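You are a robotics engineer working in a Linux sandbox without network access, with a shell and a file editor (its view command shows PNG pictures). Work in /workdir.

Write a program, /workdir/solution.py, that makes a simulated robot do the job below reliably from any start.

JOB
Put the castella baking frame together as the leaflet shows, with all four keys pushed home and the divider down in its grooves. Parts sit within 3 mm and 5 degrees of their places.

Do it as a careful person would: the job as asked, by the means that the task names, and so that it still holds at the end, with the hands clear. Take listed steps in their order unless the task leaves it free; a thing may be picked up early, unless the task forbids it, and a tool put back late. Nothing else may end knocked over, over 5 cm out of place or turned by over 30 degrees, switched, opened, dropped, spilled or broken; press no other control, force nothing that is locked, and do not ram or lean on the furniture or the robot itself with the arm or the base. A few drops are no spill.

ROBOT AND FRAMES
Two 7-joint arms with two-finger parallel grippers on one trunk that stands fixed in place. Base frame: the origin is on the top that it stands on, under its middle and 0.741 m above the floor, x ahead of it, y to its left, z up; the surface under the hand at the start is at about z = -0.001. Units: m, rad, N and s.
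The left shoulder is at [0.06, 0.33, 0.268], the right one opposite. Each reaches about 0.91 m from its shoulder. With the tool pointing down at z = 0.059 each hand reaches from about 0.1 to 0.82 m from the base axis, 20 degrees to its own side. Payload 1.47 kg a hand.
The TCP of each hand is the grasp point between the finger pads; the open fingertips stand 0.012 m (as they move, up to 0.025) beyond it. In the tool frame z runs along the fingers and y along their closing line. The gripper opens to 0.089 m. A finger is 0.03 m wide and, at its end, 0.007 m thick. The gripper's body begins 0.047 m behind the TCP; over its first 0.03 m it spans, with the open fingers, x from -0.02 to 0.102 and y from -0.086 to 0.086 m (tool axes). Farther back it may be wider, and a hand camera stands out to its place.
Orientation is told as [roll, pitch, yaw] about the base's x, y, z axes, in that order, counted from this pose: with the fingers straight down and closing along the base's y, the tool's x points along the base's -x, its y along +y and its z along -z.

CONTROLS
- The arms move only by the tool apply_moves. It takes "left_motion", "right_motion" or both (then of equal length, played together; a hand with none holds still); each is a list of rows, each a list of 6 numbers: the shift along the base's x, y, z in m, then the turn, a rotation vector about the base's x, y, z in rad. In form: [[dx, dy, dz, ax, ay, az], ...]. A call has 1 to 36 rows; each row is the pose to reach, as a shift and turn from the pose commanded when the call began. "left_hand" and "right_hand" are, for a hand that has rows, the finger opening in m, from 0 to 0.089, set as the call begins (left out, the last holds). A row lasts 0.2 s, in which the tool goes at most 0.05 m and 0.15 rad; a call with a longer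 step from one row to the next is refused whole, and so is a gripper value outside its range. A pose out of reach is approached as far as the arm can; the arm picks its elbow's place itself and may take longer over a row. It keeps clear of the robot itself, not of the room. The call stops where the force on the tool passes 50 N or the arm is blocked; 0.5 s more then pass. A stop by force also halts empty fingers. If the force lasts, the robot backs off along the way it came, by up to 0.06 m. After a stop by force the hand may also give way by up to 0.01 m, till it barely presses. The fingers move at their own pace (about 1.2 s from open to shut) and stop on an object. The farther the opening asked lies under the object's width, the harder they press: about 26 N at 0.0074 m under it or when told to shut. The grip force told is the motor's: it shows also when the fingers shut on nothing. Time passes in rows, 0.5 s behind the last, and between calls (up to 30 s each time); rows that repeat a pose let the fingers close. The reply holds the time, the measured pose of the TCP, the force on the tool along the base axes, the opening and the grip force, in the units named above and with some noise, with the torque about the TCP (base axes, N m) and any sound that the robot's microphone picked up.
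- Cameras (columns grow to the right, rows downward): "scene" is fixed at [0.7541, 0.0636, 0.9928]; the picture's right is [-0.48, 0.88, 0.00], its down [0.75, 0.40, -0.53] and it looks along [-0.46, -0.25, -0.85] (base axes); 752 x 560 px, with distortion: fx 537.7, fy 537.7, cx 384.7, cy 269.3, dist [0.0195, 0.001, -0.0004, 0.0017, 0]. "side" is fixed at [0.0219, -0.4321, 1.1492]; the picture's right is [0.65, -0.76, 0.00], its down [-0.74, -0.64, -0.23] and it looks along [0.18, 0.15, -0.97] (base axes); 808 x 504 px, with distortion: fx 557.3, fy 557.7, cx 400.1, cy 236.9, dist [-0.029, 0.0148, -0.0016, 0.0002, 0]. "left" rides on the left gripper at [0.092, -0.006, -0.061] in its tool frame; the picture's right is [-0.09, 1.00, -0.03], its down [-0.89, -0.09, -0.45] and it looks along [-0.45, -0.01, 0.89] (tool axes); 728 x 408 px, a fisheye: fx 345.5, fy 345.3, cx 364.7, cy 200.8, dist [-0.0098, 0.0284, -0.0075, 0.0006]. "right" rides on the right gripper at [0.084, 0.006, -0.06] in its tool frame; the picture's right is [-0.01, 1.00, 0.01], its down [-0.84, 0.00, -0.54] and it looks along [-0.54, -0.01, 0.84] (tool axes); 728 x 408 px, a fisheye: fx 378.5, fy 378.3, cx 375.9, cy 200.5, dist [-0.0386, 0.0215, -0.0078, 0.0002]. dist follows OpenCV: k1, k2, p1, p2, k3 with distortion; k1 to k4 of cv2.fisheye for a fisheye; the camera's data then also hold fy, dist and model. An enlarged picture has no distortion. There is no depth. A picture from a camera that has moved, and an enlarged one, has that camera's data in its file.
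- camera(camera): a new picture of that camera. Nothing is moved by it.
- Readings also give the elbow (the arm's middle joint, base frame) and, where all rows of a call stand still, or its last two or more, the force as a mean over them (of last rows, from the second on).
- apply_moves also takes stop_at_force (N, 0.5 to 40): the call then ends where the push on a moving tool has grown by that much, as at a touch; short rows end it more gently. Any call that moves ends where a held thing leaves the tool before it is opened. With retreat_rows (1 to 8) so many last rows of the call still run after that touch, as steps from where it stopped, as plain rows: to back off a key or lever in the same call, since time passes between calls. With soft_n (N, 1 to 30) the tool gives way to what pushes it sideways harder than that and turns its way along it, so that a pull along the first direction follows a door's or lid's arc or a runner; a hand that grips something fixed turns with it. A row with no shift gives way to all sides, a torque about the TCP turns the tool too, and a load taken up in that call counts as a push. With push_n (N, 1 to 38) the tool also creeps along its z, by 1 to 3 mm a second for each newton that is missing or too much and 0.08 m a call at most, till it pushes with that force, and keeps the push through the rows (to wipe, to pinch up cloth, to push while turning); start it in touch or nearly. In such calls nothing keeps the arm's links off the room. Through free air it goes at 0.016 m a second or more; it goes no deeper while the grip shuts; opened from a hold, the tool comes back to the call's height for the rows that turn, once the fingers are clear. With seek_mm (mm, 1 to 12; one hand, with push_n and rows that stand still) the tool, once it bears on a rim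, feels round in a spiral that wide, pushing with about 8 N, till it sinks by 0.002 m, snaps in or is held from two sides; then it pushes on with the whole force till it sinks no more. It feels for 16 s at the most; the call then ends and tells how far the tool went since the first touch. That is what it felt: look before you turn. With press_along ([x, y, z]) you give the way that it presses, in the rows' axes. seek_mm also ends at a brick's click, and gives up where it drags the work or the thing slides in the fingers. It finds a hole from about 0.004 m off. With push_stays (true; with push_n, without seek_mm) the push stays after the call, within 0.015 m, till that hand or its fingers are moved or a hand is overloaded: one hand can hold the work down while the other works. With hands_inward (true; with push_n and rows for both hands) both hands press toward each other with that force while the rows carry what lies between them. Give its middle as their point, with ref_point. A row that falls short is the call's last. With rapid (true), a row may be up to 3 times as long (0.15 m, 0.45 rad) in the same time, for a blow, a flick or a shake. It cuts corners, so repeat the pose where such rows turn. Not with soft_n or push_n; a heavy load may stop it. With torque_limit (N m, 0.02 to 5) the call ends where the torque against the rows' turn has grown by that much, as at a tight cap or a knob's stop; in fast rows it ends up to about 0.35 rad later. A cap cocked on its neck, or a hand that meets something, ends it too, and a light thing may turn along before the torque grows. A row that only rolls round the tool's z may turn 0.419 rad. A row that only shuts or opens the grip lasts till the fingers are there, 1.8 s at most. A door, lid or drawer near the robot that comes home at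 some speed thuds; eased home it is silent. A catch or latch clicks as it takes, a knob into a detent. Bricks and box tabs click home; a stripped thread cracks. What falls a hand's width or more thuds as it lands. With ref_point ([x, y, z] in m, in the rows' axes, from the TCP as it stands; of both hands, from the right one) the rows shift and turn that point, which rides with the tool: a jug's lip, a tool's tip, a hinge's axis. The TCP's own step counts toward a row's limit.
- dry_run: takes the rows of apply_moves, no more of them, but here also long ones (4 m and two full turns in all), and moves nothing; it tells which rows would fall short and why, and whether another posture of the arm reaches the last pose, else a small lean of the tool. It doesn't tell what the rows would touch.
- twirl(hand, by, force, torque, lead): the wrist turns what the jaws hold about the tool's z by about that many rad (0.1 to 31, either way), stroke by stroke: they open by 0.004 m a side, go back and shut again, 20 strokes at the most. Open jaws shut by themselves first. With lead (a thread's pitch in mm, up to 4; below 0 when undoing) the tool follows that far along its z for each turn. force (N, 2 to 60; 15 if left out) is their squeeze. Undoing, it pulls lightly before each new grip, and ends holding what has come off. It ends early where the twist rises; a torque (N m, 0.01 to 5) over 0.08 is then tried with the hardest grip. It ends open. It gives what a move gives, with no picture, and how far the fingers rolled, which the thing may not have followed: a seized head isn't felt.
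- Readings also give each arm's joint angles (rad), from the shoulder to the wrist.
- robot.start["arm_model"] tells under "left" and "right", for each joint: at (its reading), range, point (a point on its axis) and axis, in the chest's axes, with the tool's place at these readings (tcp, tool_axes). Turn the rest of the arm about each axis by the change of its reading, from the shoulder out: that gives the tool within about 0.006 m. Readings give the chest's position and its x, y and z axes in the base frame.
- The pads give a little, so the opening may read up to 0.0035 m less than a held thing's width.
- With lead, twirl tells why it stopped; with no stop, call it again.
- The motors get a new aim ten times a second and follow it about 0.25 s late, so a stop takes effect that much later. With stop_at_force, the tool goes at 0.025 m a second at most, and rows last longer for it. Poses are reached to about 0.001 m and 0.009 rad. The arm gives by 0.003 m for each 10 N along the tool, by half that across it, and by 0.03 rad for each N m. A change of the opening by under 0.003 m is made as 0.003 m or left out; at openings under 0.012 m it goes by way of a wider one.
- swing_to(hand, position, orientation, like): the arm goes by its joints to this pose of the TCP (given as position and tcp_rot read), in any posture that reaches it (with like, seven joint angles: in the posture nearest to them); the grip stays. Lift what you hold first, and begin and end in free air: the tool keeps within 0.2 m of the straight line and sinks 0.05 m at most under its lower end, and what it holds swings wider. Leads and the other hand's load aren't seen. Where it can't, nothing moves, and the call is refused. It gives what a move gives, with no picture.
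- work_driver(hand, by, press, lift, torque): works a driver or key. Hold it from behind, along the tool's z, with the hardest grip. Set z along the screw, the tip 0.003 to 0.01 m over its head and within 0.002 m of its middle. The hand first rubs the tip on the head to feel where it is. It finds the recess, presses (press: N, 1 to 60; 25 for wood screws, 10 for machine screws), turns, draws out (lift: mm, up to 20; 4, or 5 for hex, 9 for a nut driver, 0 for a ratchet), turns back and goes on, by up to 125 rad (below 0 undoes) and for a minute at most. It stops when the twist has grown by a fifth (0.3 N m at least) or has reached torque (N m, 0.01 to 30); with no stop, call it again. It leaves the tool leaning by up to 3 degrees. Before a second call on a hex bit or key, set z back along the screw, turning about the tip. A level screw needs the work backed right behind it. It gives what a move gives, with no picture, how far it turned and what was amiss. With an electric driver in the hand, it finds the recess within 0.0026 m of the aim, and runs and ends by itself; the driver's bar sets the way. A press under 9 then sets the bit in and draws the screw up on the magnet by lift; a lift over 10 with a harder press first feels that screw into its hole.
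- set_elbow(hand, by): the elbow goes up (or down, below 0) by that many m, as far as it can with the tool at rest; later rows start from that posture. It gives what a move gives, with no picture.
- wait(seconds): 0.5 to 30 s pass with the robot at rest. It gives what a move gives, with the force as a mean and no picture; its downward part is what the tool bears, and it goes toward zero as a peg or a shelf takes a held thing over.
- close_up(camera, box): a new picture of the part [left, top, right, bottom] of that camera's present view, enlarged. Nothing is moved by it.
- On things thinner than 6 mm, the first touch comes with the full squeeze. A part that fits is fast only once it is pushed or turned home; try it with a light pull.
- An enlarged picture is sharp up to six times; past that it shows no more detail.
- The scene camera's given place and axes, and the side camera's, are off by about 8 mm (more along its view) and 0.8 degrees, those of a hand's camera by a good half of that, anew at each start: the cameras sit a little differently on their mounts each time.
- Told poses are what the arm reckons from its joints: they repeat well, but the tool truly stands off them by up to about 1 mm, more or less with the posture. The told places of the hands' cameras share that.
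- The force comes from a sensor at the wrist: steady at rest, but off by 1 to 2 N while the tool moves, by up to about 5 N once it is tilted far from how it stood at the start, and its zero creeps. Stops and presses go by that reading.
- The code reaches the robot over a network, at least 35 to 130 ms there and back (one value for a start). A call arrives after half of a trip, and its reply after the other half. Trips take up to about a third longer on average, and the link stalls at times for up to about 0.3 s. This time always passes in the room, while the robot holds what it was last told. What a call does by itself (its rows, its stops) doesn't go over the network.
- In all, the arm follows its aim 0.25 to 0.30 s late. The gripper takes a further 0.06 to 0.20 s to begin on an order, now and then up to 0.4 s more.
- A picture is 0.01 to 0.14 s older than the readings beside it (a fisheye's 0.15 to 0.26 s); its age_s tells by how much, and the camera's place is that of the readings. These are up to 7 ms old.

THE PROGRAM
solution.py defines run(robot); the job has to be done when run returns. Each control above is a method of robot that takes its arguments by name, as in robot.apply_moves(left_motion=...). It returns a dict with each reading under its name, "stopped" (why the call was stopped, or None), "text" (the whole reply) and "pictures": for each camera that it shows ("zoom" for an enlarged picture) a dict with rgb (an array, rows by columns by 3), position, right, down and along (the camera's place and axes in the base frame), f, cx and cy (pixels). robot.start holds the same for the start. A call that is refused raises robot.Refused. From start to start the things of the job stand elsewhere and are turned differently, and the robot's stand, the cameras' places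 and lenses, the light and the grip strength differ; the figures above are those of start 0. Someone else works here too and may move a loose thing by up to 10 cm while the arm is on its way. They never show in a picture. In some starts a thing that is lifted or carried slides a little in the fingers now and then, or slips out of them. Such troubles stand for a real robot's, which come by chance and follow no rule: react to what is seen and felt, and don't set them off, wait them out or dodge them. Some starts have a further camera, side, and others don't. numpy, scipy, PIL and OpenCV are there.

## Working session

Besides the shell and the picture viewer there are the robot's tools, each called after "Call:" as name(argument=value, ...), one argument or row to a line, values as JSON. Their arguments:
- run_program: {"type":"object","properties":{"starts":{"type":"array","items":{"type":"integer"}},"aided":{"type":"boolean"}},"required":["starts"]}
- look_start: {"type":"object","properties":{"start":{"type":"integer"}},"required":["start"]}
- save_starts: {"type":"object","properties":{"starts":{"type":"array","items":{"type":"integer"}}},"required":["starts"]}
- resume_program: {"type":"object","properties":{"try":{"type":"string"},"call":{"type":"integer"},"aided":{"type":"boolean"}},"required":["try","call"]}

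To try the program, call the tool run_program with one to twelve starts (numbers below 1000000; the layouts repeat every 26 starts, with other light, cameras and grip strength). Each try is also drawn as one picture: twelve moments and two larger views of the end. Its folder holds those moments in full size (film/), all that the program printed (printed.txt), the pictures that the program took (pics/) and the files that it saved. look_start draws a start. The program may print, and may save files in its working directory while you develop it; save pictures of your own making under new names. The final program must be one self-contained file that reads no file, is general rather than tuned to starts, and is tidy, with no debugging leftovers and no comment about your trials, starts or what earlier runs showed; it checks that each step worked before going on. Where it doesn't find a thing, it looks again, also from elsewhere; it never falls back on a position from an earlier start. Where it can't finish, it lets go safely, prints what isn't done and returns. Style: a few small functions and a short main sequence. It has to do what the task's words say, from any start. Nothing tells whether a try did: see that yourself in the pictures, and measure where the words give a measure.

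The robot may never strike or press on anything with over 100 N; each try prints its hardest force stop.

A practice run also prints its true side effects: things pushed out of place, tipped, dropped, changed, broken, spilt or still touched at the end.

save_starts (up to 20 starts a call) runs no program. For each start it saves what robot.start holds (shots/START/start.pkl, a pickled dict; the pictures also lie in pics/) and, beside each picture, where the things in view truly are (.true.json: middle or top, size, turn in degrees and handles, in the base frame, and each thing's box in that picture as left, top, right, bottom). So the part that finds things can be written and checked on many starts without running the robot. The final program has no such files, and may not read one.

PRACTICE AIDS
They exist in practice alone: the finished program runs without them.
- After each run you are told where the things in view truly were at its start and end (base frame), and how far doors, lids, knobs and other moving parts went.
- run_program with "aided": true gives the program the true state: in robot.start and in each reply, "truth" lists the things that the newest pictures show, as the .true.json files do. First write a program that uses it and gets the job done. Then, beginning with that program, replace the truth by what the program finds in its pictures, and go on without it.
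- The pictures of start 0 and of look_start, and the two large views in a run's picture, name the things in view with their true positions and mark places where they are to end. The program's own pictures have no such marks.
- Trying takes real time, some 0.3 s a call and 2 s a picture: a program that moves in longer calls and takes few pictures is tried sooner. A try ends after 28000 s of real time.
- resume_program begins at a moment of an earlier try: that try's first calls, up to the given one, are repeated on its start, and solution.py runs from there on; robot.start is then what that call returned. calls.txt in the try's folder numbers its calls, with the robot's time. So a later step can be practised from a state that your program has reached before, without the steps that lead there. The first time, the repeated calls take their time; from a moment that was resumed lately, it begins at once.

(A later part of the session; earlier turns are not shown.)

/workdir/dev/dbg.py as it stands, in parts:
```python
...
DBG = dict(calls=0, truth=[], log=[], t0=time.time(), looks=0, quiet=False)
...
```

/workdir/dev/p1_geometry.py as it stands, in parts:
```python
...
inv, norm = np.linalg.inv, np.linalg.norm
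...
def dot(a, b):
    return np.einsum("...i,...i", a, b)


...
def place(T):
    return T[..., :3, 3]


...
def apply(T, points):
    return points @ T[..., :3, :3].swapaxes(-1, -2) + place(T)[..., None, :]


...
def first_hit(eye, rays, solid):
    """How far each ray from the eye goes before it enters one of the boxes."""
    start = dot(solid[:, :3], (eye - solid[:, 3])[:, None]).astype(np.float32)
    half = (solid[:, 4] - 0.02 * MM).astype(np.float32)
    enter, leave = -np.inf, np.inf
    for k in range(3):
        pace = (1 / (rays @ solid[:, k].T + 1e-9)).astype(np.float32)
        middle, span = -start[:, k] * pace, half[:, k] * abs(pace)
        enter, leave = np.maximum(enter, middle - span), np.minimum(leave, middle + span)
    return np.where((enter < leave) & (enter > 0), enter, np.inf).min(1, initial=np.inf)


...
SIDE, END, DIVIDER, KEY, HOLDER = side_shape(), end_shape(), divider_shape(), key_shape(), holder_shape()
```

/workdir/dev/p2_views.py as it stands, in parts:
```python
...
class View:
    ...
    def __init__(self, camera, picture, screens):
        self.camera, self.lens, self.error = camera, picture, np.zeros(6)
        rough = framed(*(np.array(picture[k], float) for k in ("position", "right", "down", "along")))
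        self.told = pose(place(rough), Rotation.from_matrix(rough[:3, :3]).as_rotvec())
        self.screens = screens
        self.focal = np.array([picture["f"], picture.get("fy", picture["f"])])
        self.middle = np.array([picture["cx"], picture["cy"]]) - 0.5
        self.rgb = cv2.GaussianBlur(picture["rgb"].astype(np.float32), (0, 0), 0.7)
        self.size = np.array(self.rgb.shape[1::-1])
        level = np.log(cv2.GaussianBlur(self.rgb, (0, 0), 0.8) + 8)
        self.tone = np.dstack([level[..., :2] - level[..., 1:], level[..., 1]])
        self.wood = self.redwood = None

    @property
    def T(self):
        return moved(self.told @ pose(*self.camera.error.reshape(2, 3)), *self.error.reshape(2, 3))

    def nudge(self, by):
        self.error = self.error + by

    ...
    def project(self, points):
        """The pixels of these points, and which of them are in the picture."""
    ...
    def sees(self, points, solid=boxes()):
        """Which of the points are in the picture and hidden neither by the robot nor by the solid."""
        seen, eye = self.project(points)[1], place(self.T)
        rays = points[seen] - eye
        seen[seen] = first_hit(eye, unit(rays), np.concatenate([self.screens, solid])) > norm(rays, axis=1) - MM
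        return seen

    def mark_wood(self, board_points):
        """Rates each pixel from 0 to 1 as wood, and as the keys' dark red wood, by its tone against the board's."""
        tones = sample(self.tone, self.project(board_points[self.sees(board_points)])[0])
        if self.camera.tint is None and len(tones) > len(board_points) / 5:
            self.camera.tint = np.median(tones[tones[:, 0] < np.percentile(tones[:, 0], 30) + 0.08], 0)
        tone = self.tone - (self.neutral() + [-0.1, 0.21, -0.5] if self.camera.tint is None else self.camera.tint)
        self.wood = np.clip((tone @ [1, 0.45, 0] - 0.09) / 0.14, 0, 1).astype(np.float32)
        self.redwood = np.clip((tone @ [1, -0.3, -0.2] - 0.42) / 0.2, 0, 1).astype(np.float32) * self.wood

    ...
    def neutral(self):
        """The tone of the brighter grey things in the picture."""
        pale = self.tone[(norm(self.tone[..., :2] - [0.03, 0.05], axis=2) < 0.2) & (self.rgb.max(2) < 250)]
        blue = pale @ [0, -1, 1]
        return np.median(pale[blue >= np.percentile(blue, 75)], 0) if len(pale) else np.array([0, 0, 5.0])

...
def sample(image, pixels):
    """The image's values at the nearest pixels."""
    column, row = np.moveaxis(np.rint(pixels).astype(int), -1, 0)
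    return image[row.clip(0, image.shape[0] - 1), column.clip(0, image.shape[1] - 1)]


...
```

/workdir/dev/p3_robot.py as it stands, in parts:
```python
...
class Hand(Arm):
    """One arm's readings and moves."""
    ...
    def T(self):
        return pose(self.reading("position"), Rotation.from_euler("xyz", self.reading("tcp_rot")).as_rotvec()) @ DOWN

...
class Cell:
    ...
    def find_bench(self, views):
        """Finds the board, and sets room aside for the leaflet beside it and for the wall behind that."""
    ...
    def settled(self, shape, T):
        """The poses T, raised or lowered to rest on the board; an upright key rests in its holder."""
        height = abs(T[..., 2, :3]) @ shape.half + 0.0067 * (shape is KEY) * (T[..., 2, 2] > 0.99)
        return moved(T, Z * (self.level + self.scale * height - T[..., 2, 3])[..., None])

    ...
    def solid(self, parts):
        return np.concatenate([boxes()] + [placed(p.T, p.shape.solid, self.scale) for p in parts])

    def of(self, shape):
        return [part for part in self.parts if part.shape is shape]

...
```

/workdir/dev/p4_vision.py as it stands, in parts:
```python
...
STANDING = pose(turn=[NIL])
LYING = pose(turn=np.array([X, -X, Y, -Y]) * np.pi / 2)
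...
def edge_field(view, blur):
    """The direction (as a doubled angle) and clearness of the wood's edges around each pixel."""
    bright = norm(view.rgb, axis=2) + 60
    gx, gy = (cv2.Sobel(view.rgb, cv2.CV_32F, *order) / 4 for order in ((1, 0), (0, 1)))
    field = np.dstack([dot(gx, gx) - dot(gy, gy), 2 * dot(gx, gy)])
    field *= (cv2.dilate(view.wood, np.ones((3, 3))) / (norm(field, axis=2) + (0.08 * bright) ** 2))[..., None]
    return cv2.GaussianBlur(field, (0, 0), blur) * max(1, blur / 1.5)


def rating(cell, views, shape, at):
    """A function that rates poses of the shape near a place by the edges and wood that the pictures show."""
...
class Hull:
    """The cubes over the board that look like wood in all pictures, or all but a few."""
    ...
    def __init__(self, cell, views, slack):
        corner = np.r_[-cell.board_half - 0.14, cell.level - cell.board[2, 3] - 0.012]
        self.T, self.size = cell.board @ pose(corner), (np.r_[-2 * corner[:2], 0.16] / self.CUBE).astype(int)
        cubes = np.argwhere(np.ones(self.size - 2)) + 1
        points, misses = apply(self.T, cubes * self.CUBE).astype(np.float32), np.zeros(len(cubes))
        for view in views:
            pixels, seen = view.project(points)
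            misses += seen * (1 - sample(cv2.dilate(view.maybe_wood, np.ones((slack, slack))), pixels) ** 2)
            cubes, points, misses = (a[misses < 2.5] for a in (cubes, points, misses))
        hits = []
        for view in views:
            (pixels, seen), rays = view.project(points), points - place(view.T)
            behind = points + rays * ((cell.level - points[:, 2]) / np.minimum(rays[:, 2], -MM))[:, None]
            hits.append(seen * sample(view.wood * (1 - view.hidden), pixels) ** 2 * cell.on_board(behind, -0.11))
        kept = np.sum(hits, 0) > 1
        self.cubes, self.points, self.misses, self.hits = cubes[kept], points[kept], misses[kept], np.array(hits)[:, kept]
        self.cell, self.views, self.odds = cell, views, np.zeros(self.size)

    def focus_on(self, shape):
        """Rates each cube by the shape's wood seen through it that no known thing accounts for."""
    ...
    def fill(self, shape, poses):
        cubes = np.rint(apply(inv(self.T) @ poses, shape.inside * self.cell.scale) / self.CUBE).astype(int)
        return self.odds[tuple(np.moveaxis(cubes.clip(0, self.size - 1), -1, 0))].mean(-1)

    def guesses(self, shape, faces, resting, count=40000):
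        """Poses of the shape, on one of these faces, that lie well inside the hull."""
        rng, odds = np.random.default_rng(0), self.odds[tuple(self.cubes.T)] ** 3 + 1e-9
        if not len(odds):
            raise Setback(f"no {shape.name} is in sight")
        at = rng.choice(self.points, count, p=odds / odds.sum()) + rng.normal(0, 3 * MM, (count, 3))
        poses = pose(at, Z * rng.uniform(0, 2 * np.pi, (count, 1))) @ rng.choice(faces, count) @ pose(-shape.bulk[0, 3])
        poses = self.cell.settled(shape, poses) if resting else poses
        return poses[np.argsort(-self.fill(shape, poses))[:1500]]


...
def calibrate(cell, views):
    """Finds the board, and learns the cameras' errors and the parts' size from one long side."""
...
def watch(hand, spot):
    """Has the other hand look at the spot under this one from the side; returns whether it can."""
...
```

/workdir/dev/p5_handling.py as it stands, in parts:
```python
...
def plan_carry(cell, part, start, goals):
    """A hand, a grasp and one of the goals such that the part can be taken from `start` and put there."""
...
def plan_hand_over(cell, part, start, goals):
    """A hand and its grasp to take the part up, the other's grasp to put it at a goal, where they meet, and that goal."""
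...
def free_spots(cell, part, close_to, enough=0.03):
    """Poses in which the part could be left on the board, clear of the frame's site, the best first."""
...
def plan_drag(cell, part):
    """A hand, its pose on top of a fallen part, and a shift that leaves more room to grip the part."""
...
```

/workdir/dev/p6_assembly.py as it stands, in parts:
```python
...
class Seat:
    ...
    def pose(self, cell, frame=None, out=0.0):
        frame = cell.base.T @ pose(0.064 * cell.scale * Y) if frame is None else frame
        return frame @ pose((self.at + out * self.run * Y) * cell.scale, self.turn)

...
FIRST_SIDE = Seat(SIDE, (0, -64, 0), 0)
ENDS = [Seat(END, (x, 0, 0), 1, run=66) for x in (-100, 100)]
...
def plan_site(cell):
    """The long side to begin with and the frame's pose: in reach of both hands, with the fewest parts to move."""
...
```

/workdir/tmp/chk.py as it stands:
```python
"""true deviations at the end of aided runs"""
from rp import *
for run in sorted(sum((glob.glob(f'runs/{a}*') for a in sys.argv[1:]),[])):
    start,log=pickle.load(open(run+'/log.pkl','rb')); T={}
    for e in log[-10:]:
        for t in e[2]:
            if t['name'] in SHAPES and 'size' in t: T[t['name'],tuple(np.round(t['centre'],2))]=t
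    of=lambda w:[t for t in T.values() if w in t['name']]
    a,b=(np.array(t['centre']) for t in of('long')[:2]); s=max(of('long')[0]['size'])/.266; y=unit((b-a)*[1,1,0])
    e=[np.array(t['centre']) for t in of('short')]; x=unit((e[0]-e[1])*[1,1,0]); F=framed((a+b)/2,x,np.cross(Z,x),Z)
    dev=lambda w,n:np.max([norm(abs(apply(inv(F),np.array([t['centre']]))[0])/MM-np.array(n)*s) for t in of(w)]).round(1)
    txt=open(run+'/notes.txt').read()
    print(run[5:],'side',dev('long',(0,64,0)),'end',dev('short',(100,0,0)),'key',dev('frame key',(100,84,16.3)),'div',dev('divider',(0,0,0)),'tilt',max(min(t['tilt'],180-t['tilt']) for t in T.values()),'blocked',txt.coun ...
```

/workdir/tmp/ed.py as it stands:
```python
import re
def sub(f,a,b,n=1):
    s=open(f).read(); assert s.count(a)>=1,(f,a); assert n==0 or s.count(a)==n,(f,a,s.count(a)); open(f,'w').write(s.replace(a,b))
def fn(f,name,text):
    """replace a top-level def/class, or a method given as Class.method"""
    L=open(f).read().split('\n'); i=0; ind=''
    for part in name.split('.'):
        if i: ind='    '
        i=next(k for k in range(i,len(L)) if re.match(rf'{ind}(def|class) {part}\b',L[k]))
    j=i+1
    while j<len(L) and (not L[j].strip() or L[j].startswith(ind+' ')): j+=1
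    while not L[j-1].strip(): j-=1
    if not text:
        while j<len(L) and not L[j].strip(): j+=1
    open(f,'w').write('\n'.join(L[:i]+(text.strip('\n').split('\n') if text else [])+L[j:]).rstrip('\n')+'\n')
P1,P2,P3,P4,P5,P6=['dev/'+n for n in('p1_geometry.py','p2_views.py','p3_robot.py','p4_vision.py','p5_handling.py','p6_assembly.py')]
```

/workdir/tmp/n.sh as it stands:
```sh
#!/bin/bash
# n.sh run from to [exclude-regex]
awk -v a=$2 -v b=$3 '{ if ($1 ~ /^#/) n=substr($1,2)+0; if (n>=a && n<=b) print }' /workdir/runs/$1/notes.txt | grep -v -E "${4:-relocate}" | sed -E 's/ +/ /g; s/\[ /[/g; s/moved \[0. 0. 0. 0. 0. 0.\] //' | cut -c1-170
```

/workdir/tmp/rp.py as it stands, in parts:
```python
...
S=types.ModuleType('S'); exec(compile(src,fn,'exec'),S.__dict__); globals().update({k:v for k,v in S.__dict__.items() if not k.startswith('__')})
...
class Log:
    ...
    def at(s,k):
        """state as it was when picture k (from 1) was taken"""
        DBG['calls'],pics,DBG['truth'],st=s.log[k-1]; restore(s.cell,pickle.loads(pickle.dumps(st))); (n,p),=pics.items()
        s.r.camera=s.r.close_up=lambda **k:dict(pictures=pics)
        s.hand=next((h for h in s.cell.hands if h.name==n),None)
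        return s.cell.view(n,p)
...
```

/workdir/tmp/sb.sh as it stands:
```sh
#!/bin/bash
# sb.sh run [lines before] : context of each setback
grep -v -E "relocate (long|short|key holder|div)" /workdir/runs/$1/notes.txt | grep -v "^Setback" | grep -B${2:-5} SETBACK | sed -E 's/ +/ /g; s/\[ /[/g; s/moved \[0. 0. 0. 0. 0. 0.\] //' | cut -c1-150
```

Call:
run_program(
  starts=[58,36,29,31,35,37,39,41,43,44,45,46],
  aided=true,
)

```text
start 58: the program ran to its end; ended at 695 s after 350 calls; force stops 0; side effects: none; picture: runs/033_start58/film.png
truly, at the start (base frame, m): long frame side middle [0.474, 0.322, 0.04], turned -174.0 degrees; short frame end middle [0.55, 0.232, 0.04], turned 135.0 degrees; long frame side middle [0.144, 0.157, 0.04], turned -125.0 degrees; loaf divider middle [0.706, 0.264, 0.04], turned 15.0 degrees; frame key middle [0.752, 0.39, 0.055], turned -171.0 degrees; frame key middle [0.762, 0.33, 0.055], turned -171.0 degrees; short frame end middle [0.326, 0.129, 0.04], turned 125.0 degrees; frame key middle [0.772, 0.269, 0.055], turned -171.0 degrees; frame key middle [0.781, 0.209, 0.055], turned -176.0 degrees; leaflet middle [0.385, 0.448, 0.125], turned 15.0 degrees; green prep board middle [0.458, 0.177, -0.001], turned 15.0 degrees; bag sealer power button middle [0.307, 0.841, 0.133], slid to -0.0 (shut 0.0, open 0.004)
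truly, at the end (base frame, m): long frame side middle [0.452, 0.034, 0.04], turned 16.0 degrees; short frame end middle [0.532, 0.125, 0.04], turned 16.0 degrees; long frame side middle [0.417, 0.16, 0.04], turned -164.0 degrees; loaf divider middle [0.435, 0.097, 0.04], turned 16.0 degrees; frame key middle [0.555, 0.042, 0.057], turned -164.0 degrees; frame key middle [0.508, 0.208, 0.057], turned 16.0 degrees; short frame end middle [0.338, 0.07, 0.04], turned -165.0 degrees; frame key middle [0.314, 0.153, 0.057], turned 16.0 degrees; frame key middle [0.361, -0.013, 0.057], turned -164.0 degrees; leaflet middle [0.385, 0.448, 0.125], turned 15.0 degrees; key holder middle [0.767, 0.303, 0.029], turned -171.0 degrees
truly, parts that move: bag sealer power button slides from 0 (shut) to 4 (open) mm: -0 at the start, -0 to -0 on the way, -0 at the end
Setback: a short end slipped out of the left hand.
The frame is together.
calls 350 pictures 84 real 1495 cpu 86

start 36: the program ran to its end; ended at 785 s after 396 calls; force stops 0; side effects: none; picture: runs/033_start36/film.png
truly, at the start (base frame, m): long frame side middle [0.492, -0.209, 0.041], turned -179.0 degrees; short frame end middle [0.383, -0.124, 0.041], turned 107.0 degrees; long frame side middle [0.838, -0.155, 0.041], turned -177.0 degrees; loaf divider middle [0.236, -0.07, 0.041], turned -176.0 degrees; frame key middle [0.174, -0.17, 0.056], turned 5.0 degrees; frame key middle [0.168, -0.108, 0.056], turned 5.0 degrees; short frame end middle [0.623, -0.086, 0.041], turned -100.0 degrees; frame key middle [0.163, -0.047, 0.056], turned 5.0 degrees; frame key middle [0.158, 0.014, 0.056], turned 5.0 degrees; leaflet middle [0.484, -0.35, 0.126], turned 178.0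 degrees; green prep board middle [0.509, -0.07, -0.001], turned 178.0 degrees; key holder middle [0.166, -0.081, 0.029], turned 5.0 degrees; bag sealer power button middle [0.46, -0.749, 0.133], slid to -0.0 (shut 0.0, open 0.004); open biscuit bag middle [0.248, -0.724, 0.114], turned -98.0 degrees
truly, at the end (base frame, m): long frame side middle [0.472, -0.067, 0.041], turned -3.0 degrees; short frame end middle [0.374, 0.004, 0.041], turned -3.0 degrees; long frame side middle [0.479, 0.065, 0.041], turned 177.0 degrees; loaf divider middle [0.475, -0.001, 0.041], turned -3.0 degrees; frame key middle [0.572, -0.093, 0.058], turned 176.0 degrees; frame key middle [0.378, 0.091, 0.058], turned -3.0 degrees; short frame end middle [0.577, -0.007, 0.041], turned 177.0 degrees; frame key middle [0.369, -0.082, 0.058], turned 177.0 degrees; frame key middle [0.581, 0.08, 0.058], turned -3.0 degrees; leaflet middle [0.484, -0.35, 0.126], turned 178.0 degrees; open biscuit bag middle [0.248, -0.724, 0.114], turned -98.0 degrees; bag sealer power button middle [0.46, -0.749, 0.133], slid to -0.0 (shut 0.0, open 0.004)
truly, parts that move: bag sealer power button slides from 0 (shut) to 4 (open) mm: -0 at the start, -0 to -0 on the way, -0 at the end
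Setback: a short end slipped out of the left hand.
Setback: a short end slipped out of the left hand.
The frame is together.
calls 396 pictures 99 real 1649 cpu 113

start 29: the program ran to its end; ended at 769 s after 407 calls; force stops 0; side effects: none; picture: runs/033_start29/film.png
truly, at the start (base frame, m): long frame side middle [0.354, 0.206, 0.04], turned -2.0 degrees; short frame end middle [0.473, 0.001, 0.04], turned 10.0 degrees; long frame side middle [0.288, 0.578, 0.04], turned -133.0 degrees; loaf divider middle [0.362, -0.101, 0.04], turned -62.0 degrees; frame key middle [0.489, -0.167, 0.054], turned 93.0 degrees; frame key middle [0.43, -0.17, 0.054], turned 93.0 degrees; short frame end middle [0.31, 0.389, 0.04], turned 108.0 degrees; frame key middle [0.371, -0.173, 0.054], turned 93.0 degrees; frame key middle [0.313, -0.176, 0.054], turned 93.0 degrees; leaflet middle [0.602, 0.201, 0.127], turned -84.0 degrees; green prep board middle [0.324, 0.17, 0.0], turned -84.0 degrees; key holder middle [0.404, -0.171, 0.029], turned 93.0 degrees
truly, at the end (base frame, m): long frame side middle [0.354, 0.155, 0.04], turned -174.0 degrees; short frame end middle [0.458, 0.103, 0.04], turned -174.0 degrees; long frame side middle [0.369, 0.029, 0.04], turned 6.0 degrees; loaf divider middle [0.362, 0.091, 0.04], turned -173.0 degrees; frame key middle [0.449, 0.185, 0.056], turned 6.0 degrees; frame key middle [0.467, 0.02, 0.056], turned -174.0 degrees; short frame end middle [0.265, 0.081, 0.04], turned 6.0 degrees; frame key middle [0.274, -0.001, 0.056], turned -174.0 degrees; frame key middle [0.256, 0.163, 0.056], turned 7.0 degrees
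Setback: a short end slipped out of the left hand.
Setback: a key is not where it was.
The frame is together.
calls 407 pictures 99 real 1647 cpu 109

start 31: the program ran to its end; ended at 621 s after 356 calls; force stops 0; side effects: none; picture: runs/033_start31/film.png
truly, at the start (base frame, m): long frame side middle [0.417, -0.005, 0.034], turned -84.0 degrees; short frame end middle [0.297, -0.026, 0.034], turned 15.0 degrees; long frame side middle [0.841, 0.066, 0.034], turned 100.0 degrees; loaf divider middle [0.236, -0.048, 0.034], turned 177.0 degrees; frame key middle [0.192, -0.153, 0.048], turned 17.0 degrees; frame key middle [0.178, -0.098, 0.048], turned 14.0 degrees; short frame end middle [0.618, 0.01, 0.034], turned 104.0 degrees; frame key middle [0.164, -0.043, 0.048], turned 14.0 degrees; frame key middle [0.15, 0.011, 0.048], turned 14.0 degrees; leaflet middle [0.572, -0.23, 0.123], turned -167.0 degrees; green prep board middle [0.487, 0.042, -0.004], turned -166.0 degrees; key holder middle [0.172, -0.074, 0.024], turned 14.0 degrees
truly, at the end (base frame, m): long frame side middle [0.374, -0.002, 0.034], turned -76.0 degrees; short frame end middle [0.455, -0.077, 0.034], turned 104.0 degrees; long frame side middle [0.491, 0.028, 0.034], turned 104.0 degrees; loaf divider middle [0.433, 0.013, 0.034], turned -76.0 degrees; frame key middle [0.379, -0.097, 0.05], turned 104.0 degrees; frame key middle [0.532, -0.058, 0.05], turned -76.0 degrees; short frame end middle [0.41, 0.103, 0.034], turned 104.0 degrees; frame key middle [0.487, 0.123, 0.05], turned -76.0 degrees; frame key middle [0.333, 0.084, 0.05], turned 104.0 degrees; open biscuit bag middle [0.361, -0.682, 0.167], turned -75.0 degrees; leaflet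 middle [0.572, -0.23, 0.123], turned -167.0 degrees; bag sealer power button middle [0.639, -0.625, 0.13], slid to -0.0 (shut 0.0, open 0.004)
truly, parts that move: bag sealer power button slides from 0 (shut) to 4 (open) mm: -0 at the start, -0 to -0 on the way, -0 at the end
Setback: a key is not where it was.
The frame is together.
calls 356 pictures 89 real 1375 cpu 91

start 35: the program ran to its end; ended at 612 s after 350 calls; force stops 0; side effects: none; picture: runs/033_start35/film.png
truly, at the start (base frame, m): long frame side middle [0.478, 0.069, 0.045], turned 50.0 degrees; short frame end middle [0.35, -0.002, 0.045], turned -6.0 degrees; long frame side middle [0.886, 0.057, 0.045], turned 21.0 degrees; loaf divider middle [0.276, -0.027, 0.045], turned 14.0 degrees; frame key middle [0.193, -0.123, 0.06], turned 40.0 degrees; frame key middle [0.188, -0.078, 0.06], turned 33.0 degrees; short frame end middle [0.694, 0.106, 0.045], turned 3.0 degrees; frame key middle [0.156, -0.028, 0.06], turned 33.0 degrees; frame key middle [0.124, 0.021, 0.06], turned 33.0 degrees; leaflet middle [0.582, -0.197, 0.132], turned -166.0 degrees; key holder middle [0.174, -0.056, 0.035], turned 33.0 degrees; green prep board middle [0.51, 0.074, 0.005], turned -166.0 degrees
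truly, at the end (base frame, m): long frame side middle [0.419, 0.02, 0.045], turned -76.0 degrees; short frame end middle [0.457, 0.13, 0.045], turned -76.0 degrees; long frame side middle [0.541, 0.05, 0.045], turned 104.0 degrees; loaf divider middle [0.48, 0.035, 0.045], turned 104.0 degrees; frame key middle [0.538, 0.15, 0.062], turned -76.0 degrees; frame key middle [0.422, -0.08, 0.062], turned 104.0 degrees; short frame end middle [0.503, -0.059, 0.045], turned -76.0 degrees; frame key middle [0.376, 0.11, 0.062], turned 103.0 degrees; frame key middle [0.584, -0.04, 0.062], turned -76.0 degrees; open biscuit bag middle [0.446, -0.615, 0.12], turned -60.0 degrees; leaflet middle [0.582, -0.197, 0.132], turned -166.0 degrees; bag sealer power button middle [0.653, -0.592, 0.139], slid to -0.0 (shut 0.0, open 0.004); open biscuit bag middle [0.45, -0.729, 0.12], turned -76.0 degrees
truly, parts that move: bag sealer power button slides from 0 (shut) to 4 (open) mm: -0 at the start, -0 to -0 on the way, -0 at the end
Setback: a key is not where it was.
The frame is together.
calls 350 pictures 87 real 1376 cpu 84

start 37: the program did not end by itself; ended at 95 s after 47 calls; force stops 0; side effects: none; picture: runs/033_start37/film.png
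truly, at the start (base frame, m): long frame side middle [0.62, -0.166, 0.042], turned -114.0 degrees; short frame end middle [0.32, -0.124, 0.042], turned 3.0 degrees; long frame side middle [0.852, -0.242, 0.042], turned 97.0 degrees; loaf divider middle [0.272, -0.139, 0.042], turned -8.0 degrees; frame key middle [0.17, -0.199, 0.057], turned -10.0 degrees; frame key middle [0.164, -0.14, 0.057], turned -12.0 degrees; short frame end middle [0.573, -0.184, 0.042], turned -23.0 degrees; frame key middle [0.177, -0.08, 0.057], turned -12.0 degrees; frame key middle [0.19, -0.019, 0.057], turned -12.0 degrees; leaflet middle [0.48, -0.421, 0.127], turned 170.0 degrees; key holder middle [0.169, -0.113, 0.031], turned -12.0 degrees
truly, at the end (base frame, m): long frame side middle [0.62, -0.166, 0.042], turned -114.0 degrees; short frame end middle [0.32, -0.124, 0.042], turned 3.0 degrees; long frame side middle [0.852, -0.242, 0.042], turned 97.0 degrees; loaf divider middle [0.272, -0.139, 0.042], turned -8.0 degrees; frame key middle [0.17, -0.199, 0.057], turned -10.0 degrees; frame key middle [0.164, -0.14, 0.057], turned -12.0 degrees; short frame end middle [0.573, -0.184, 0.042], turned -23.0 degrees; frame key middle [0.177, -0.08, 0.057], turned -12.0 degrees; frame key middle [0.19, -0.019, 0.057], turned -12.0 degrees; key holder middle [0.169, -0.113, 0.031], turned -12.0 degrees; green prep board middle [0.531, -0.146, 0.0], turned 170.0 degrees; leaflet middle [0.48, -0.421, 0.127], turned 170.0 degrees
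truly, parts that move: bag sealer power button slides from 0 (shut) to 4 (open) mm: -0 at the start, -0 to -0 on the way, -0 at the end

start 39: the program ran to its end; ended at 635 s after 341 calls; force stops 0; side effects: none; picture: runs/033_start39/film.png
truly, at the start (base frame, m): long frame side middle [0.53, 0.0, 0.042], turned 21.0 degrees; short frame end middle [0.464, 0.053, 0.042], turned -75.0 degrees; long frame side middle [0.81, 0.143, 0.042], turned 113.0 degrees; loaf divider middle [0.287, -0.04, 0.042], turned 177.0 degrees; frame key middle [0.186, -0.152, 0.057], turned 4.0 degrees; frame key middle [0.182, -0.088, 0.057], turned 4.0 degrees; short frame end middle [0.686, -0.032, 0.042], turned -89.0 degrees; frame key middle [0.177, -0.024, 0.057], turned 4.0 degrees; frame key middle [0.172, 0.04, 0.057], turned 4.0 degrees; leaflet middle [0.589, -0.209, 0.125], turned -166.0 degrees; green prep board middle [0.521, 0.062, -0.001], turned -166.0 degrees; key holder middle [0.179, -0.06, 0.03], turned 4.0 degrees
truly, at the end (base frame, m): long frame side middle [0.531, 0.0, 0.042], turned 21.0 degrees; short frame end middle [0.407, 0.026, 0.042], turned 21.0 degrees; long frame side middle [0.482, 0.127, 0.042], turned -159.0 degrees; loaf divider middle [0.507, 0.063, 0.042], turned -159.0 degrees; frame key middle [0.375, 0.11, 0.059], turned 21.0 degrees; frame key middle [0.573, 0.185, 0.059], turned 21.0 degrees; short frame end middle [0.605, 0.101, 0.042], turned -159.0 degrees; frame key middle [0.638, 0.017, 0.059], turned -159.0 degrees; frame key middle [0.439, -0.058, 0.059], turned -159.0 degrees; open biscuit bag middle [0.403, -0.659, 0.114], turned -56.0 degrees; leaflet middle [0.589, -0.209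, 0.125], turned -166.0 degrees; bag sealer power button middle [0.662, -0.603, 0.133], slid to -0.0 (shut 0.0, open 0.004)
truly, parts that move: bag sealer power button slides from 0 (shut) to 4 (open) mm: -0 at the start, -0 to -0 on the way, -0 at the end
Setback: a long side is nowhere to be seen.
The frame is together.
calls 341 pictures 89 real 1361 cpu 87

start 41: the program ran to its end; ended at 559 s after 301 calls; force stops 0; side effects: none; picture: runs/033_start41/film.png
truly, at the start (base frame, m): long frame side middle [0.426, 0.031, 0.041], turned -84.0 degrees; short frame end middle [0.377, -0.011, 0.041], turned 13.0 degrees; long frame side middle [0.885, 0.082, 0.041], turned 29.0 degrees; loaf divider middle [0.295, -0.01, 0.041], turned -170.0 degrees; frame key middle [0.195, 0.058, 0.056], turned -168.0 degrees; frame key middle [0.208, -0.005, 0.056], turned -168.0 degrees; short frame end middle [0.702, 0.034, 0.041], turned 0.0 degrees; frame key middle [0.221, -0.069, 0.056], turned -168.0 degrees; frame key middle [0.233, -0.132, 0.056], turned -168.0 degrees; green prep board middle [0.552, 0.052, -0.003], turned -170.0 degrees; leaflet middle [0.598, -0.223, 0.124], turned -170.0 degrees; key holder middle [0.213, -0.033, 0.029], turned -168.0 degrees
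truly, at the end (base frame, m): long frame side middle [0.426, 0.029, 0.041], turned -84.0 degrees; short frame end middle [0.483, 0.144, 0.041], turned -84.0 degrees; long frame side middle [0.564, 0.044, 0.041], turned 96.0 degrees; loaf divider middle [0.495, 0.037, 0.041], turned -84.0 degrees; frame key middle [0.416, -0.079, 0.058], turned 96.0 degrees; frame key middle [0.392, 0.134, 0.058], turned 96.0 degrees; short frame end middle [0.506, -0.07, 0.041], turned 96.0 degrees; frame key middle [0.597, -0.059, 0.058], turned -84.0 degrees; frame key middle [0.574, 0.154, 0.058], turned -84.0 degrees; open biscuit bag middle [0.463, -0.638, 0.112], turned -89.0 degrees; leaflet middle [0.598, -0.223, 0.124], turned -170.0 degrees
truly, parts that move: bag sealer power button slides from 0 (shut) to 4 (open) mm: -0 at the start, -0 to -0 on the way, -0 at the end
The frame is together.
calls 301 pictures 73 real 1223 cpu 78

start 43: the program ran to its end; ended at 679 s after 366 calls; force stops 0; side effects: none; picture: runs/033_start43/film.png
truly, at the start (base frame, m): long frame side middle [0.508, 0.02, 0.046], turned -10.0 degrees; short frame end middle [0.334, -0.038, 0.046], turned 7.0 degrees; long frame side middle [0.799, 0.024, 0.046], turned -42.0 degrees; loaf divider middle [0.246, -0.028, 0.046], turned -149.0 degrees; frame key middle [0.118, 0.007, 0.061], turned -160.0 degrees; frame key middle [0.14, -0.053, 0.061], turned -160.0 degrees; short frame end middle [0.676, -0.031, 0.046], turned 107.0 degrees; frame key middle [0.162, -0.114, 0.061], turned -160.0 degrees; frame key middle [0.185, -0.174, 0.061], turned -160.0 degrees; green prep board middle [0.502, 0.034, 0.003], turned -168.0 degrees; leaflet middle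 [0.561, -0.239, 0.13], turned -168.0 degrees; key holder middle [0.15, -0.08, 0.034], turned -160.0 degrees
truly, at the end (base frame, m): long frame side middle [0.403, -0.002, 0.046], turned -79.0 degrees; short frame end middle [0.45, 0.116, 0.046], turned -79.0 degrees; long frame side middle [0.538, 0.025, 0.046], turned 101.0 degrees; loaf divider middle [0.47, 0.011, 0.046], turned 101.0 degrees; frame key middle [0.361, 0.098, 0.064], turned 101.0 degrees; frame key middle [0.579, -0.075, 0.064], turned -79.0 degrees; short frame end middle [0.491, -0.093, 0.046], turned -79.0 degrees; frame key middle [0.402, -0.11, 0.064], turned 100.0 degrees; frame key middle [0.539, 0.133, 0.064], turned -79.0 degrees; open biscuit bag middle [0.362, -0.651, 0.118], turned -84.0 degrees; leaflet middle [0.561, -0.239, 0.13], turned -168.0 degrees
truly, parts that move: bag sealer power button slides from 0 (shut) to 4 (open) mm: -0 at the start, -0 to -0 on the way, -0 at the end
The frame is together.
calls 366 pictures 89 real 1452 cpu 84

start 44: the program ran to its end; ended at 574 s after 326 calls; force stops 0; side effects: none; picture: runs/033_start44/film.png
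truly, at the start (base frame, m): long frame side middle [0.479, -0.076, 0.043], turned 65.0 degrees; short frame end middle [0.397, -0.079, 0.043], turned 161.0 degrees; long frame side middle [0.397, 0.394, 0.043], turned 97.0 degrees; loaf divider middle [0.392, -0.255, 0.043], turned 77.0 degrees; frame key middle [0.502, -0.331, 0.057], turned 103.0 degrees; frame key middle [0.444, -0.345, 0.057], turned 103.0 degrees; short frame end middle [0.412, 0.201, 0.043], turned 86.0 degrees; frame key middle [0.386, -0.358, 0.057], turned 103.0 degrees; frame key middle [0.327, -0.371, 0.057], turned 103.0 degrees; key holder middle [0.418, -0.351, 0.032], turned 103.0 degrees; green prep board middle [0.378, 0.016, 0.002], turned -88.0 degrees; leaflet middle [0.657, 0.024, 0.129], turned -88.0 degrees
truly, at the end (base frame, m): long frame side middle [0.473, 0.001, 0.043], turned 92.0 degrees; short frame end middle [0.412, -0.099, 0.043], turned -88.0 degrees; long frame side middle [0.346, -0.003, 0.043], turned -88.0 degrees; loaf divider middle [0.41, -0.001, 0.043], turned 92.0 degrees; frame key middle [0.496, -0.096, 0.059], turned -88.0 degrees; frame key middle [0.322, 0.096, 0.059], turned 92.0 degrees; short frame end middle [0.406, 0.098, 0.043], turned 92.0 degrees; frame key middle [0.49, 0.1, 0.059], turned -88.0 degrees; frame key middle [0.329, -0.101, 0.059], turned 92.0 degrees
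The frame is together.
calls 326 pictures 75 real 1259 cpu 71

start 45: the program ran to its end; ended at 648 s after 361 calls; force stops 0; side effects: none; picture: runs/033_start45/film.png
truly, at the start (base frame, m): long frame side middle [0.448, 0.044, 0.042], turned 78.0 degrees; short frame end middle [0.4, -0.166, 0.042], turned 46.0 degrees; long frame side middle [0.414, 0.391, 0.042], turned 180.0 degrees; loaf divider middle [0.339, -0.214, 0.042], turned 82.0 degrees; frame key middle [0.431, -0.33, 0.056], turned 73.0 degrees; frame key middle [0.375, -0.313, 0.056], turned 73.0 degrees; short frame end middle [0.432, 0.247, 0.042], turned -26.0 degrees; frame key middle [0.318, -0.295, 0.056], turned 73.0 degrees; frame key middle [0.262, -0.278, 0.056], turned 73.0 degrees; key holder middle [0.35, -0.305, 0.031], turned 73.0 degrees; green prep board middle [0.366, 0.059, 0.002], turned -98.0 degrees; leaflet middle [0.643, 0.022, 0.129], turned -98.0 degrees
truly, at the end (base frame, m): long frame side middle [0.448, 0.044, 0.042], turned 78.0 degrees; short frame end middle [0.407, 0.152, 0.042], turned -103.0 degrees; long frame side middle [0.325, 0.072, 0.042], turned -102.0 degrees; loaf divider middle [0.387, 0.058, 0.042], turned 77.0 degrees; frame key middle [0.446, -0.055, 0.058], turned -103.0 degrees; frame key middle [0.327, 0.171, 0.058], turned 78.0 degrees; short frame end middle [0.366, -0.037, 0.042], turned 77.0 degrees; frame key middle [0.488, 0.134, 0.058], turned -103.0 degrees; frame key middle [0.285, -0.02, 0.058], turned 77.0 degrees
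Setback: a key slipped out of the left hand.
The frame is together.
calls 361 pictures 86 real 1407 cpu 83

start 46: the program ran to its end; ended at 858 s after 461 calls; force stops 0; side effects: none; picture: runs/033_start46/film.png
truly, at the start (base frame, m): long frame side middle [0.402, -0.033, 0.042], turned 64.0 degrees; short frame end middle [0.359, -0.216, 0.042], turned 78.0 degrees; long frame side middle [0.364, 0.336, 0.042], turned 69.0 degrees; loaf divider middle [0.381, -0.258, 0.042], turned 74.0 degrees; frame key middle [0.475, -0.356, 0.056], turned 76.0 degrees; frame key middle [0.44, -0.329, 0.056], turned 82.0 degrees; short frame end middle [0.372, 0.196, 0.042], turned -85.0 degrees; frame key middle [0.367, -0.33, 0.056], turned 76.0 degrees; frame key middle [0.312, -0.317, 0.056], turned 76.0 degrees; key holder middle [0.397, -0.337, 0.032], turned 76.0 degrees; green prep board middle [0.334, -0.006, 0.004], turned -88.0 degrees; leaflet middle [0.614, 0.006, 0.131], turned -88.0 degrees
truly, at the end (base frame, m): long frame side middle [0.401, -0.033, 0.042], turned 64.0 degrees; short frame end middle [0.387, 0.076, 0.042], turned -116.0 degrees; long frame side middle [0.294, 0.018, 0.042], turned -116.0 degrees; loaf divider middle [0.348, -0.008, 0.042], turned -115.0 degrees; frame key middle [0.379, -0.124, 0.058], turned -116.0 degrees; frame key middle [0.237, -0.057, 0.058], turned 64.0 degrees; short frame end middle [0.308, -0.09, 0.042], turned -116.0 degrees; frame key middle [0.458, 0.042, 0.058], turned -116.0 degrees; frame key middle [0.317, 0.11, 0.058], turned 64.0 degrees; key holder middle [0.397, -0.337, 0.032], turned 76.0 degrees
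Setback: a key is not where it was.
Setback: a key is not where it was.
The frame is together.
calls 461 pictures 117 real 1753 cpu 124
```

```bash
cd /workdir; ls -la runs/033_start37; cat runs/033_start37/printed.txt; tail -5 runs/033_start37/calls.txt; dmesg 2>/dev/null | tail -8 | cut -c1-250; free -m; cat /sys/fs/cgroup/memory.events 2>/dev/null
```

```text
total 1660
drwxr-xr-x  4 agent agent    4096 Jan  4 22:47 .
drwxr-xr-x 96 agent agent    4096 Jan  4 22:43 ..
-rw-r--r--  1 agent agent     840 Jan  1  1970 calls.txt
drwxr-xr-x  2 agent agent    4096 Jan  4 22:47 film
-rw-r--r--  1 agent agent 1574753 Jan  1  1970 film.png
drwxr-xr-x  2 agent agent    4096 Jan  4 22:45 pics
-rw-r--r--  1 agent agent       0 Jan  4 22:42 printed.txt
-rw-r--r--  1 agent agent  100791 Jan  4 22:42 solution.py
43 89.5 s camera
44 92.1 s swing_to
45 92.2 s camera
46 94.9 s swing_to
47 95.0 s camera
               total        used        free      shared  buff/cache   available
Mem:            3984         349        3403          13         464        3635
Swap:              0           0           0
```

```bash
cd /workdir && cat > tmp/mem.py <<'E'
from rp import *
import tracemalloc,resource
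L=Log(sys.argv[1]); L.log=L.log[:24]; DBG['quiet']=True
n=next(k for k,e in enumerate(L.log) if e[3]['parts'])
tracemalloc.start()
def pk(t): print(t,'now %.0f peak %.0f MB'%tuple(np.array(tracemalloc.get_traced_memory())/1e6)); tracemalloc.reset_peak()
views=[L.at(k+1) for k in range(n)]; c=L.cell; pk('views %d'%n)
Hand.leave_wall=lambda h:None
c.find_bench(views); pk('bench')
h=Hull(c,views,7); pk('hull')
h.focus_on(SIDE); pk('focus')
g=h.guesses(SIDE,STANDING,True); pk('guess')
r=rating(c,views,SIDE,place(g[0])); pk('rating'); r(g); pk('rate'); del r,h
S.inspect=lambda *a:[]
calibrate(c,views); pk('calibrate'); del views
side,F=plan_site(c); pk('site')
free_spots(c,side,side.T); pk('spots')
plan_carry(c,side,side.T,FIRST_SIDE.pose(c,F)[None]); pk('carry')
e=c.of(END)[0]; e.T=c.settled(END,e.T@LYING[0]); plan_drag(c,e); pk('drag')
plan_hand_over(c,e,e.T,ENDS[0].pose(c,F)@END.alike); pk('hand over')
Hand.travel=lambda *a:None
hd=c.hands[0]; hd.load=c.of(KEY)[0]; watch(hd,place(F)); pk('watch')
E
PYTHONPATH=$PYTHONPATH:tmp python tmp/mem.py 033_start39; python -c "
import numpy,cv2,resource
from scipy.spatial.transform import Rotation
print(resource.getrusage(0).ru_maxrss/1e3)"
```

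```text
views 12 now 122 peak 138 MB
bench now 122 peak 289 MB
hull now 153 peak 233 MB
focus now 153 peak 166 MB
guess now 153 peak 267 MB
rating now 202 peak 222 MB
rate now 202 peak 229 MB
79.052Traceback (most recent call last):
  File "/workdir/tmp/mem.py", line 15, in <module>
    calibrate(c,views); pk('calibrate'); del views
    ~~~~~~~~~^^^^^^^^^
  File "/tmp/sol_11743.py", line 1074, in calibrate
    take_stock(cell, views)
    ~~~~~~~~~~^^^^^^^^^^^^^
  File "/tmp/sol_11743.py", line 1095, in take_stock
    raise Setback(f"a {shape.name} is nowhere to be seen")
S.Setback: a long side is nowhere to be seen
```

```bash
cd /workdir && mv runs/033_start37 runs/x033_start37; python tmp/chk.py 033; for r in 29 31 35 46; do echo == $r; bash tmp/sb.sh 033_start$r 4 | grep -v -E "STOP|SOUND" | tail -11; done; echo == 39; bash tmp/sb.sh 033_start39 6
```

```text
033_start29 side 1.2 end 0.2 key 1.8 div 1.1 tilt 0 blocked 0 astray 0 setbacks 2 thud 0
033_start31 side 0.6 end 0.8 key 1.2 div 0.5 tilt 0 blocked 0 astray 0 setbacks 1 thud 0
033_start35 side 0.3 end 1.0 key 1.8 div 0.0 tilt 0 blocked 0 astray 0 setbacks 1 thud 0
033_start36 side 0.9 end 0.6 key 1.4 div 0.5 tilt 0 blocked 0 astray 0 setbacks 2 thud 0
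033_start39 side 0.5 end 0.6 key 1.3 div 0.7 tilt 0 blocked 0 astray 0 setbacks 1 thud 0
033_start41 side 0.8 end 1.1 key 2.2 div 0.5 tilt 0 blocked 0 astray 0 setbacks 0 thud 0
033_start43 side 0.8 end 0.1 key 1.6 div 0.7 tilt 0 blocked 0 astray 0 setbacks 0 thud 0
033_start44 side 0.5 end 0.7 key 2.1 div 0.5 tilt 0 blocked 0 astray 0 setbacks 0 thud 0
033_start45 side 1.0 end 1.2 key 2.0 div 0.5 tilt 0 blocked 0 astray 1 setbacks 1 thud 1
033_start46 side 0.3 end 0.7 key 1.6 div 0.7 tilt 0 blocked 0 astray 0 setbacks 2 thud 0
033_start58 side 0.7 end 1.0 key 1.9 div 0.5 tilt 0 blocked 0 astray 0 setbacks 1 thud 0
== 29
#68 look left 1 pic 23 view [0. 0. 0. 0. 0. 0.]
#68 short end moved [-0.2 0.2 0. 0. 0. -0.1] sup 0.97/101 err [0.1 0.6 -0.1 -0.2 0. ]
#71 grip short end 0.0176 0.0175 [-0.1 -0.1 0.3]
#72 SETBACK join set_down travel arrives glide take_reply check_load
--
#382 long side moved [0. -0.5 0. 0. 0. -0.9] sup 0.99/132 err [-0.6 -0.6 -0.1 0.3 0. ]
#382 long side moved [0.2 -0.4 0. 0. 0. -1.5] sup 0.95/122 err [0.2 -0.7 -0.1 0.4 0. ]
#382 short end moved [0.3 -0.6 0. 0. 0. -2.8] sup 0.88/123 err [-0.3 -0.7 -0.1 0.3 180. ]
#382 short end moved [0.1 -1.1 0. 0. 0. -0.7] sup 0.84/107 err [-0.6 -0.8 -0.1 0.5 0. ]
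#382 SETBACK join slide_home study look
== 31
#248 long side moved [0.1 -0.2 0. 0. 0. 1.5] sup 0.97/272 err [0.3 0.2 0.2 -0.1 0. ]
#248 short end moved [-0. -0.5 0. 0. 0. 3.3] sup 0.80/195 err [0.4 0. 0.2 0.1 0. ]
#248 short end moved [0.1 -0.3 0. 0. 0. 5.1] sup 0.79/204 err [0.8 0.3 0.2 -0.6 0. ]
#248 key moved [0.5 -0.7 -0.5 -14.9 -6.4 5.5] sup 0.82/118 err [1.5 -1. -0.9 0.1 0. ]
#248 SETBACK insert_keys lower_into look
== 35
#244 long side moved [-0.3 0.6 0. 0. 0. -0.8] sup 0.96/283 err [0. 0.1 0.4 -0.3 0. ]
#244 short end moved [-0.2 0.4 0. 0. 0. 1. ] sup 0.91/109 err [-0.8 -0.7 0.4 0.4 0. ]
#244 short end moved [-0.2 0.5 0. 0. 0. 0.5] sup 0.87/162 err [-1. -0.4 0.4 0. 0. ]
#244 key moved [-0.9 -0.6 0.6 -22.8 43.9 31.2] sup 0.89/113 err [-0.5 -0.4 -0.1 1.5 0. ]
#244 SETBACK insert_keys lower_into look
== 46
#205 lift key right 2.26 0.0309 [0. 0. 0.05] [0. 0. -1.]
#209 relocate key [0.41 0.27 0.36]
#209 look right 1 pic 44 view [0. 0. 0. 0. 0. 0.]
#209 key moved [-0.4 1.1 0. -0. -0. -24.5] sup 0.44/95 err [0. -0.1 -0.1 -2.2 5. ]
#209 SETBACK insert_keys fetch lift take_up take look
--
#258 long side moved [0.5 -0.4 0. 0. 0. -0.2] sup 0.91/238 err [-0.4 -1.1 -0.4 0.2 0. ]
#258 short end moved [-0.1 -0. 0. 0. 0. 2.3] sup 0.80/175 err [0.1 -0.3 -0.4 0.2 0. ]
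#258 short end moved [0.2 -0.4 0. 0. 0. -1.2] sup 0.76/167 err [0.4 -0.6 -0.4 0.1 0. ]
#258 key moved [-1.5 0.7 1.4 -14.9 -40.8 4.3] sup 0.59/144 err [0.7 -0.7 -0.2 180.1 0. ]
#258 SETBACK insert_keys lower_into look
== 39
#39 found long side [0.53 0. 0.04] [0. -0. 1.] 0.477
#39 SETBACK survey calibrate take_stock
```

```bash
cd /workdir && cat > tmp/e.py <<'E'
from ed import *
sub(P1,'''    start = dot(solid[:, :3], (eye''','''    if len(rays) > 10000:
        return np.concatenate([first_hit(eye, half, solid) for half in np.array_split(rays, 2)])
    start = dot(solid[:, :3], (eye''')
sub(P4,'''        return poses[np.argsort(-self.fill(shape, poses))[:1500]]''','''        fills = np.concatenate([self.fill(shape, batch) for batch in np.array_split(poses, 10)])
        return poses[np.argsort(-fills)[:1500]]''')
sub(P4,'''        cubes = np.argwhere(np.ones(self.size - 2)) + 1
        points, misses = apply(self.T, cubes * self.CUBE).astype(np.float32), np.zeros(len(cubes))
''','''        cubes = np.indices(self.size - 2, np.int16).reshape(3, -1).T + 1
        points, misses = apply(self.T.astype(np.float32), cubes * np.float32(self.CUBE)), np.zeros(len(cubes), np.float32)
''')
sub(P2,'''        level = np.log(cv2.GaussianBlur(self.rgb, (0, 0), 0.8) + 8)
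        self.tone = np.dstack([level[..., :2] - level[..., 1:], level[..., 1]])
        self.wood = self.redwood = None
''','''        self.wood = self.redwood = None

    @property
    def tone(self):
        """Red against green, green against blue, and brightness, as logarithms."""
        level = np.log(cv2.GaussianBlur(self.rgb, (0, 0), 0.8) + 8)
        return np.dstack([level[..., :2] - level[..., 1:], level[..., 1]])
''')
sub(P2,'''        tones = sample(self.tone, self.project(board_points[self.sees(board_points)])[0])
        if self.camera.tint is None and len(tones) > len(board_points) / 5:
''','''        if self.camera.tint is None and (seen := self.sees(board_points)).mean() > 0.2:
            tones = sample(self.tone, self.project(board_points[seen])[0])
''')
sub(P2,'''        pale = self.tone[(norm(self.tone[..., :2] - [0.03, 0.05], axis=2) < 0.2) & (self.rgb.max(2) < 250)]
''','''        tone = self.tone
        pale = tone[(norm(tone[..., :2] - [0.03, 0.05], axis=2) < 0.2) & (self.rgb.max(2) < 250)]
''')
sub(P4,'''    return cv2.GaussianBlur(field, (0, 0), blur) * max(1, blur / 1.5)''','''    return (cv2.GaussianBlur(field, (0, 0), blur) * max(1, blur / 1.5)).astype(np.float16)''')
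E
PYTHONPATH=$PYTHONPATH:tmp python tmp/e.py; PYTHONPATH=$PYTHONPATH:tmp python tmp/mem.py 033_start41; bash tmp/n.sh 033_start46 205 300 "relocate|long side|short end|holder|divider" | cut -c1-130 | head -70
```

```text
views 12 now 76 peak 92 MB
bench now 76 peak 231 MB
hull now 106 peak 165 MB
focus now 106 peak 120 MB
guess now 106 peak 124 MB
rating now 121 peak 142 MB
rate now 121 peak 148 MB
calibrate now 92 peak 247 MB
site now 0 peak 93 MB
spots now 0 peak 13 MB
carry now 0 peak 88 MB
drag now 0 peak 19 MB
hand over now 0 peak 15 MB
watch now 1 peak 31 MB
#205 look right 2 pic 43 view [0.53 -0.07 -0.07 -0.75 -0.83 0.39]
#205 key moved [0.4 0.6 0.3 3.7 13.9 -22.1] sup 0.94/112 err [0.5 -0.1 -1.1 -1.2 0. ]
#205 seated [-0.18 0.31 0.29 3.67 13.93 -21.21]
#205 lift key right 2.26 0.0309 [0. 0. 0.05] [0. 0. -1.]
#209 look right 1 pic 44 view [0. 0. 0. 0. 0. 0.]
#209 key moved [-0.4 1.1 0. -0. -0. -24.5] sup 0.44/95 err [0. -0.1 -0.1 -2.2 5. ]
#209 SETBACK insert_keys fetch lift take_up take look
Setback: a key is not where it was.
#234 look left 10 pic 54 view [-0.1 0.02 0.13 -0.13 0.38 0.68]
#234 key sup 0.44/438 err [0.5 0.4 -0.1 -3.9 5. ]
#234 key sup 0.65/262 err [0.7 -0.7 -0.9 -2.9 0. ]
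#234 key sup 0.73/306 err [0.3 -0.8 -1. -0.9 0. ]
#234 key sup 0.78/308 err [0.1 -0. -1.3 0.2 0. ]
#234 found key [0.44 -0.33 0.05] [0. 0.08 1. ] 0.659
#247 found key [0.37 -0.33 0.06] [0. 0. 1.] 0.674
#247 key 0.749 [-0.7 -0.1 -1.2 0.3 0. ]
#247 key 0.739 [0.3 -0.7 0.2 -0.8 0. ]
#247 key 0.393 [0.1 -0.3 -0.6 178.6 5. ]
#247 key 0.671 [0.4 -0.7 -0.1 -2.7 0. ]
#247 lift key right 2.26 0.0309 [0. 0. 0.05] [0. 0. -1.]
#249 look right 1 pic 59 view [0. 0. 0. 0. 0. 0.]
#249 key moved [0.5 2. 0. 0. -0. -139. ] sup 0.56/98 err [0.6 1.7 -0.6 170.6 5. ]
#252 grip key 0.0128 0.0129 [0. 0.2 -0.1]
#258 look right 2 pic 61 view [0.12 -0.18 -0.13 -0.14 0.13 0.24]
#258 key moved [-1.5 0.7 1.4 -14.9 -40.8 4.3] sup 0.59/144 err [0.7 -0.7 -0.2 180.1 0. ]
#258 SETBACK insert_keys lower_into look
Setback: a key is not where it was.
#259 STOP apply_moves stopped in row 2 (right hand): the force on the tool changed by as much as was asked; the commanded pose now
#287 look left 10 pic 71 view [-0.04 -0.03 0.03 -0.14 0.4 0.53]
#287 key sup 0.76/339 err [-0. -0.7 -1.2 0.9 0. ]
#287 key sup 0.78/461 err [0.1 -0.5 0.2 -2.7 0. ]
#287 key sup 0.21/387 err [-36.2 16. 7.2 188.2 90. ]
#287 key sup 0.70/353 err [0.4 -0.6 -0.1 -2.4 0. ]
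#287 found key [0.35 0.09 0.08] [-1. 0.02 -0. ] 0.723
#287 key 0.79 [0.2 -0.8 -0.4 -2.3 0. ]
#287 key 0.722 [-0.5 -0.4 -1.5 0.7 0. ]
#287 key 0.654 [0.8 -1.1 -1.3 -1.9 0. ]
#287 lift key left 4.68 0.0309 [-0.02 0. 0.05] [0.7 0. -0.72]
#291 look left 1 pic 72 view [0. 0. 0. 0. 0. 0.]
#291 key moved [-0.6 0.4 0. -0. -0. 2.5] sup 0.88/95 err [-0.5 0.4 -0.2 94.7 90. ]
#294 grip key 0.0132 0.0129 [1.1 0.8 -0.3]
#300 look left 2 pic 74 view [-0.6 -0.04 -0.17 -0.2 0.27 1.46]
#300 key moved [0.4 -0.3 -0. 4.6 0.5 2.3] sup 0.83/122 err [0.2 -0.2 -0.3 0.3 0. ]
#300 aim True [-0.36 0.82 0.08 -4.62 -0.52 -2.41]
```

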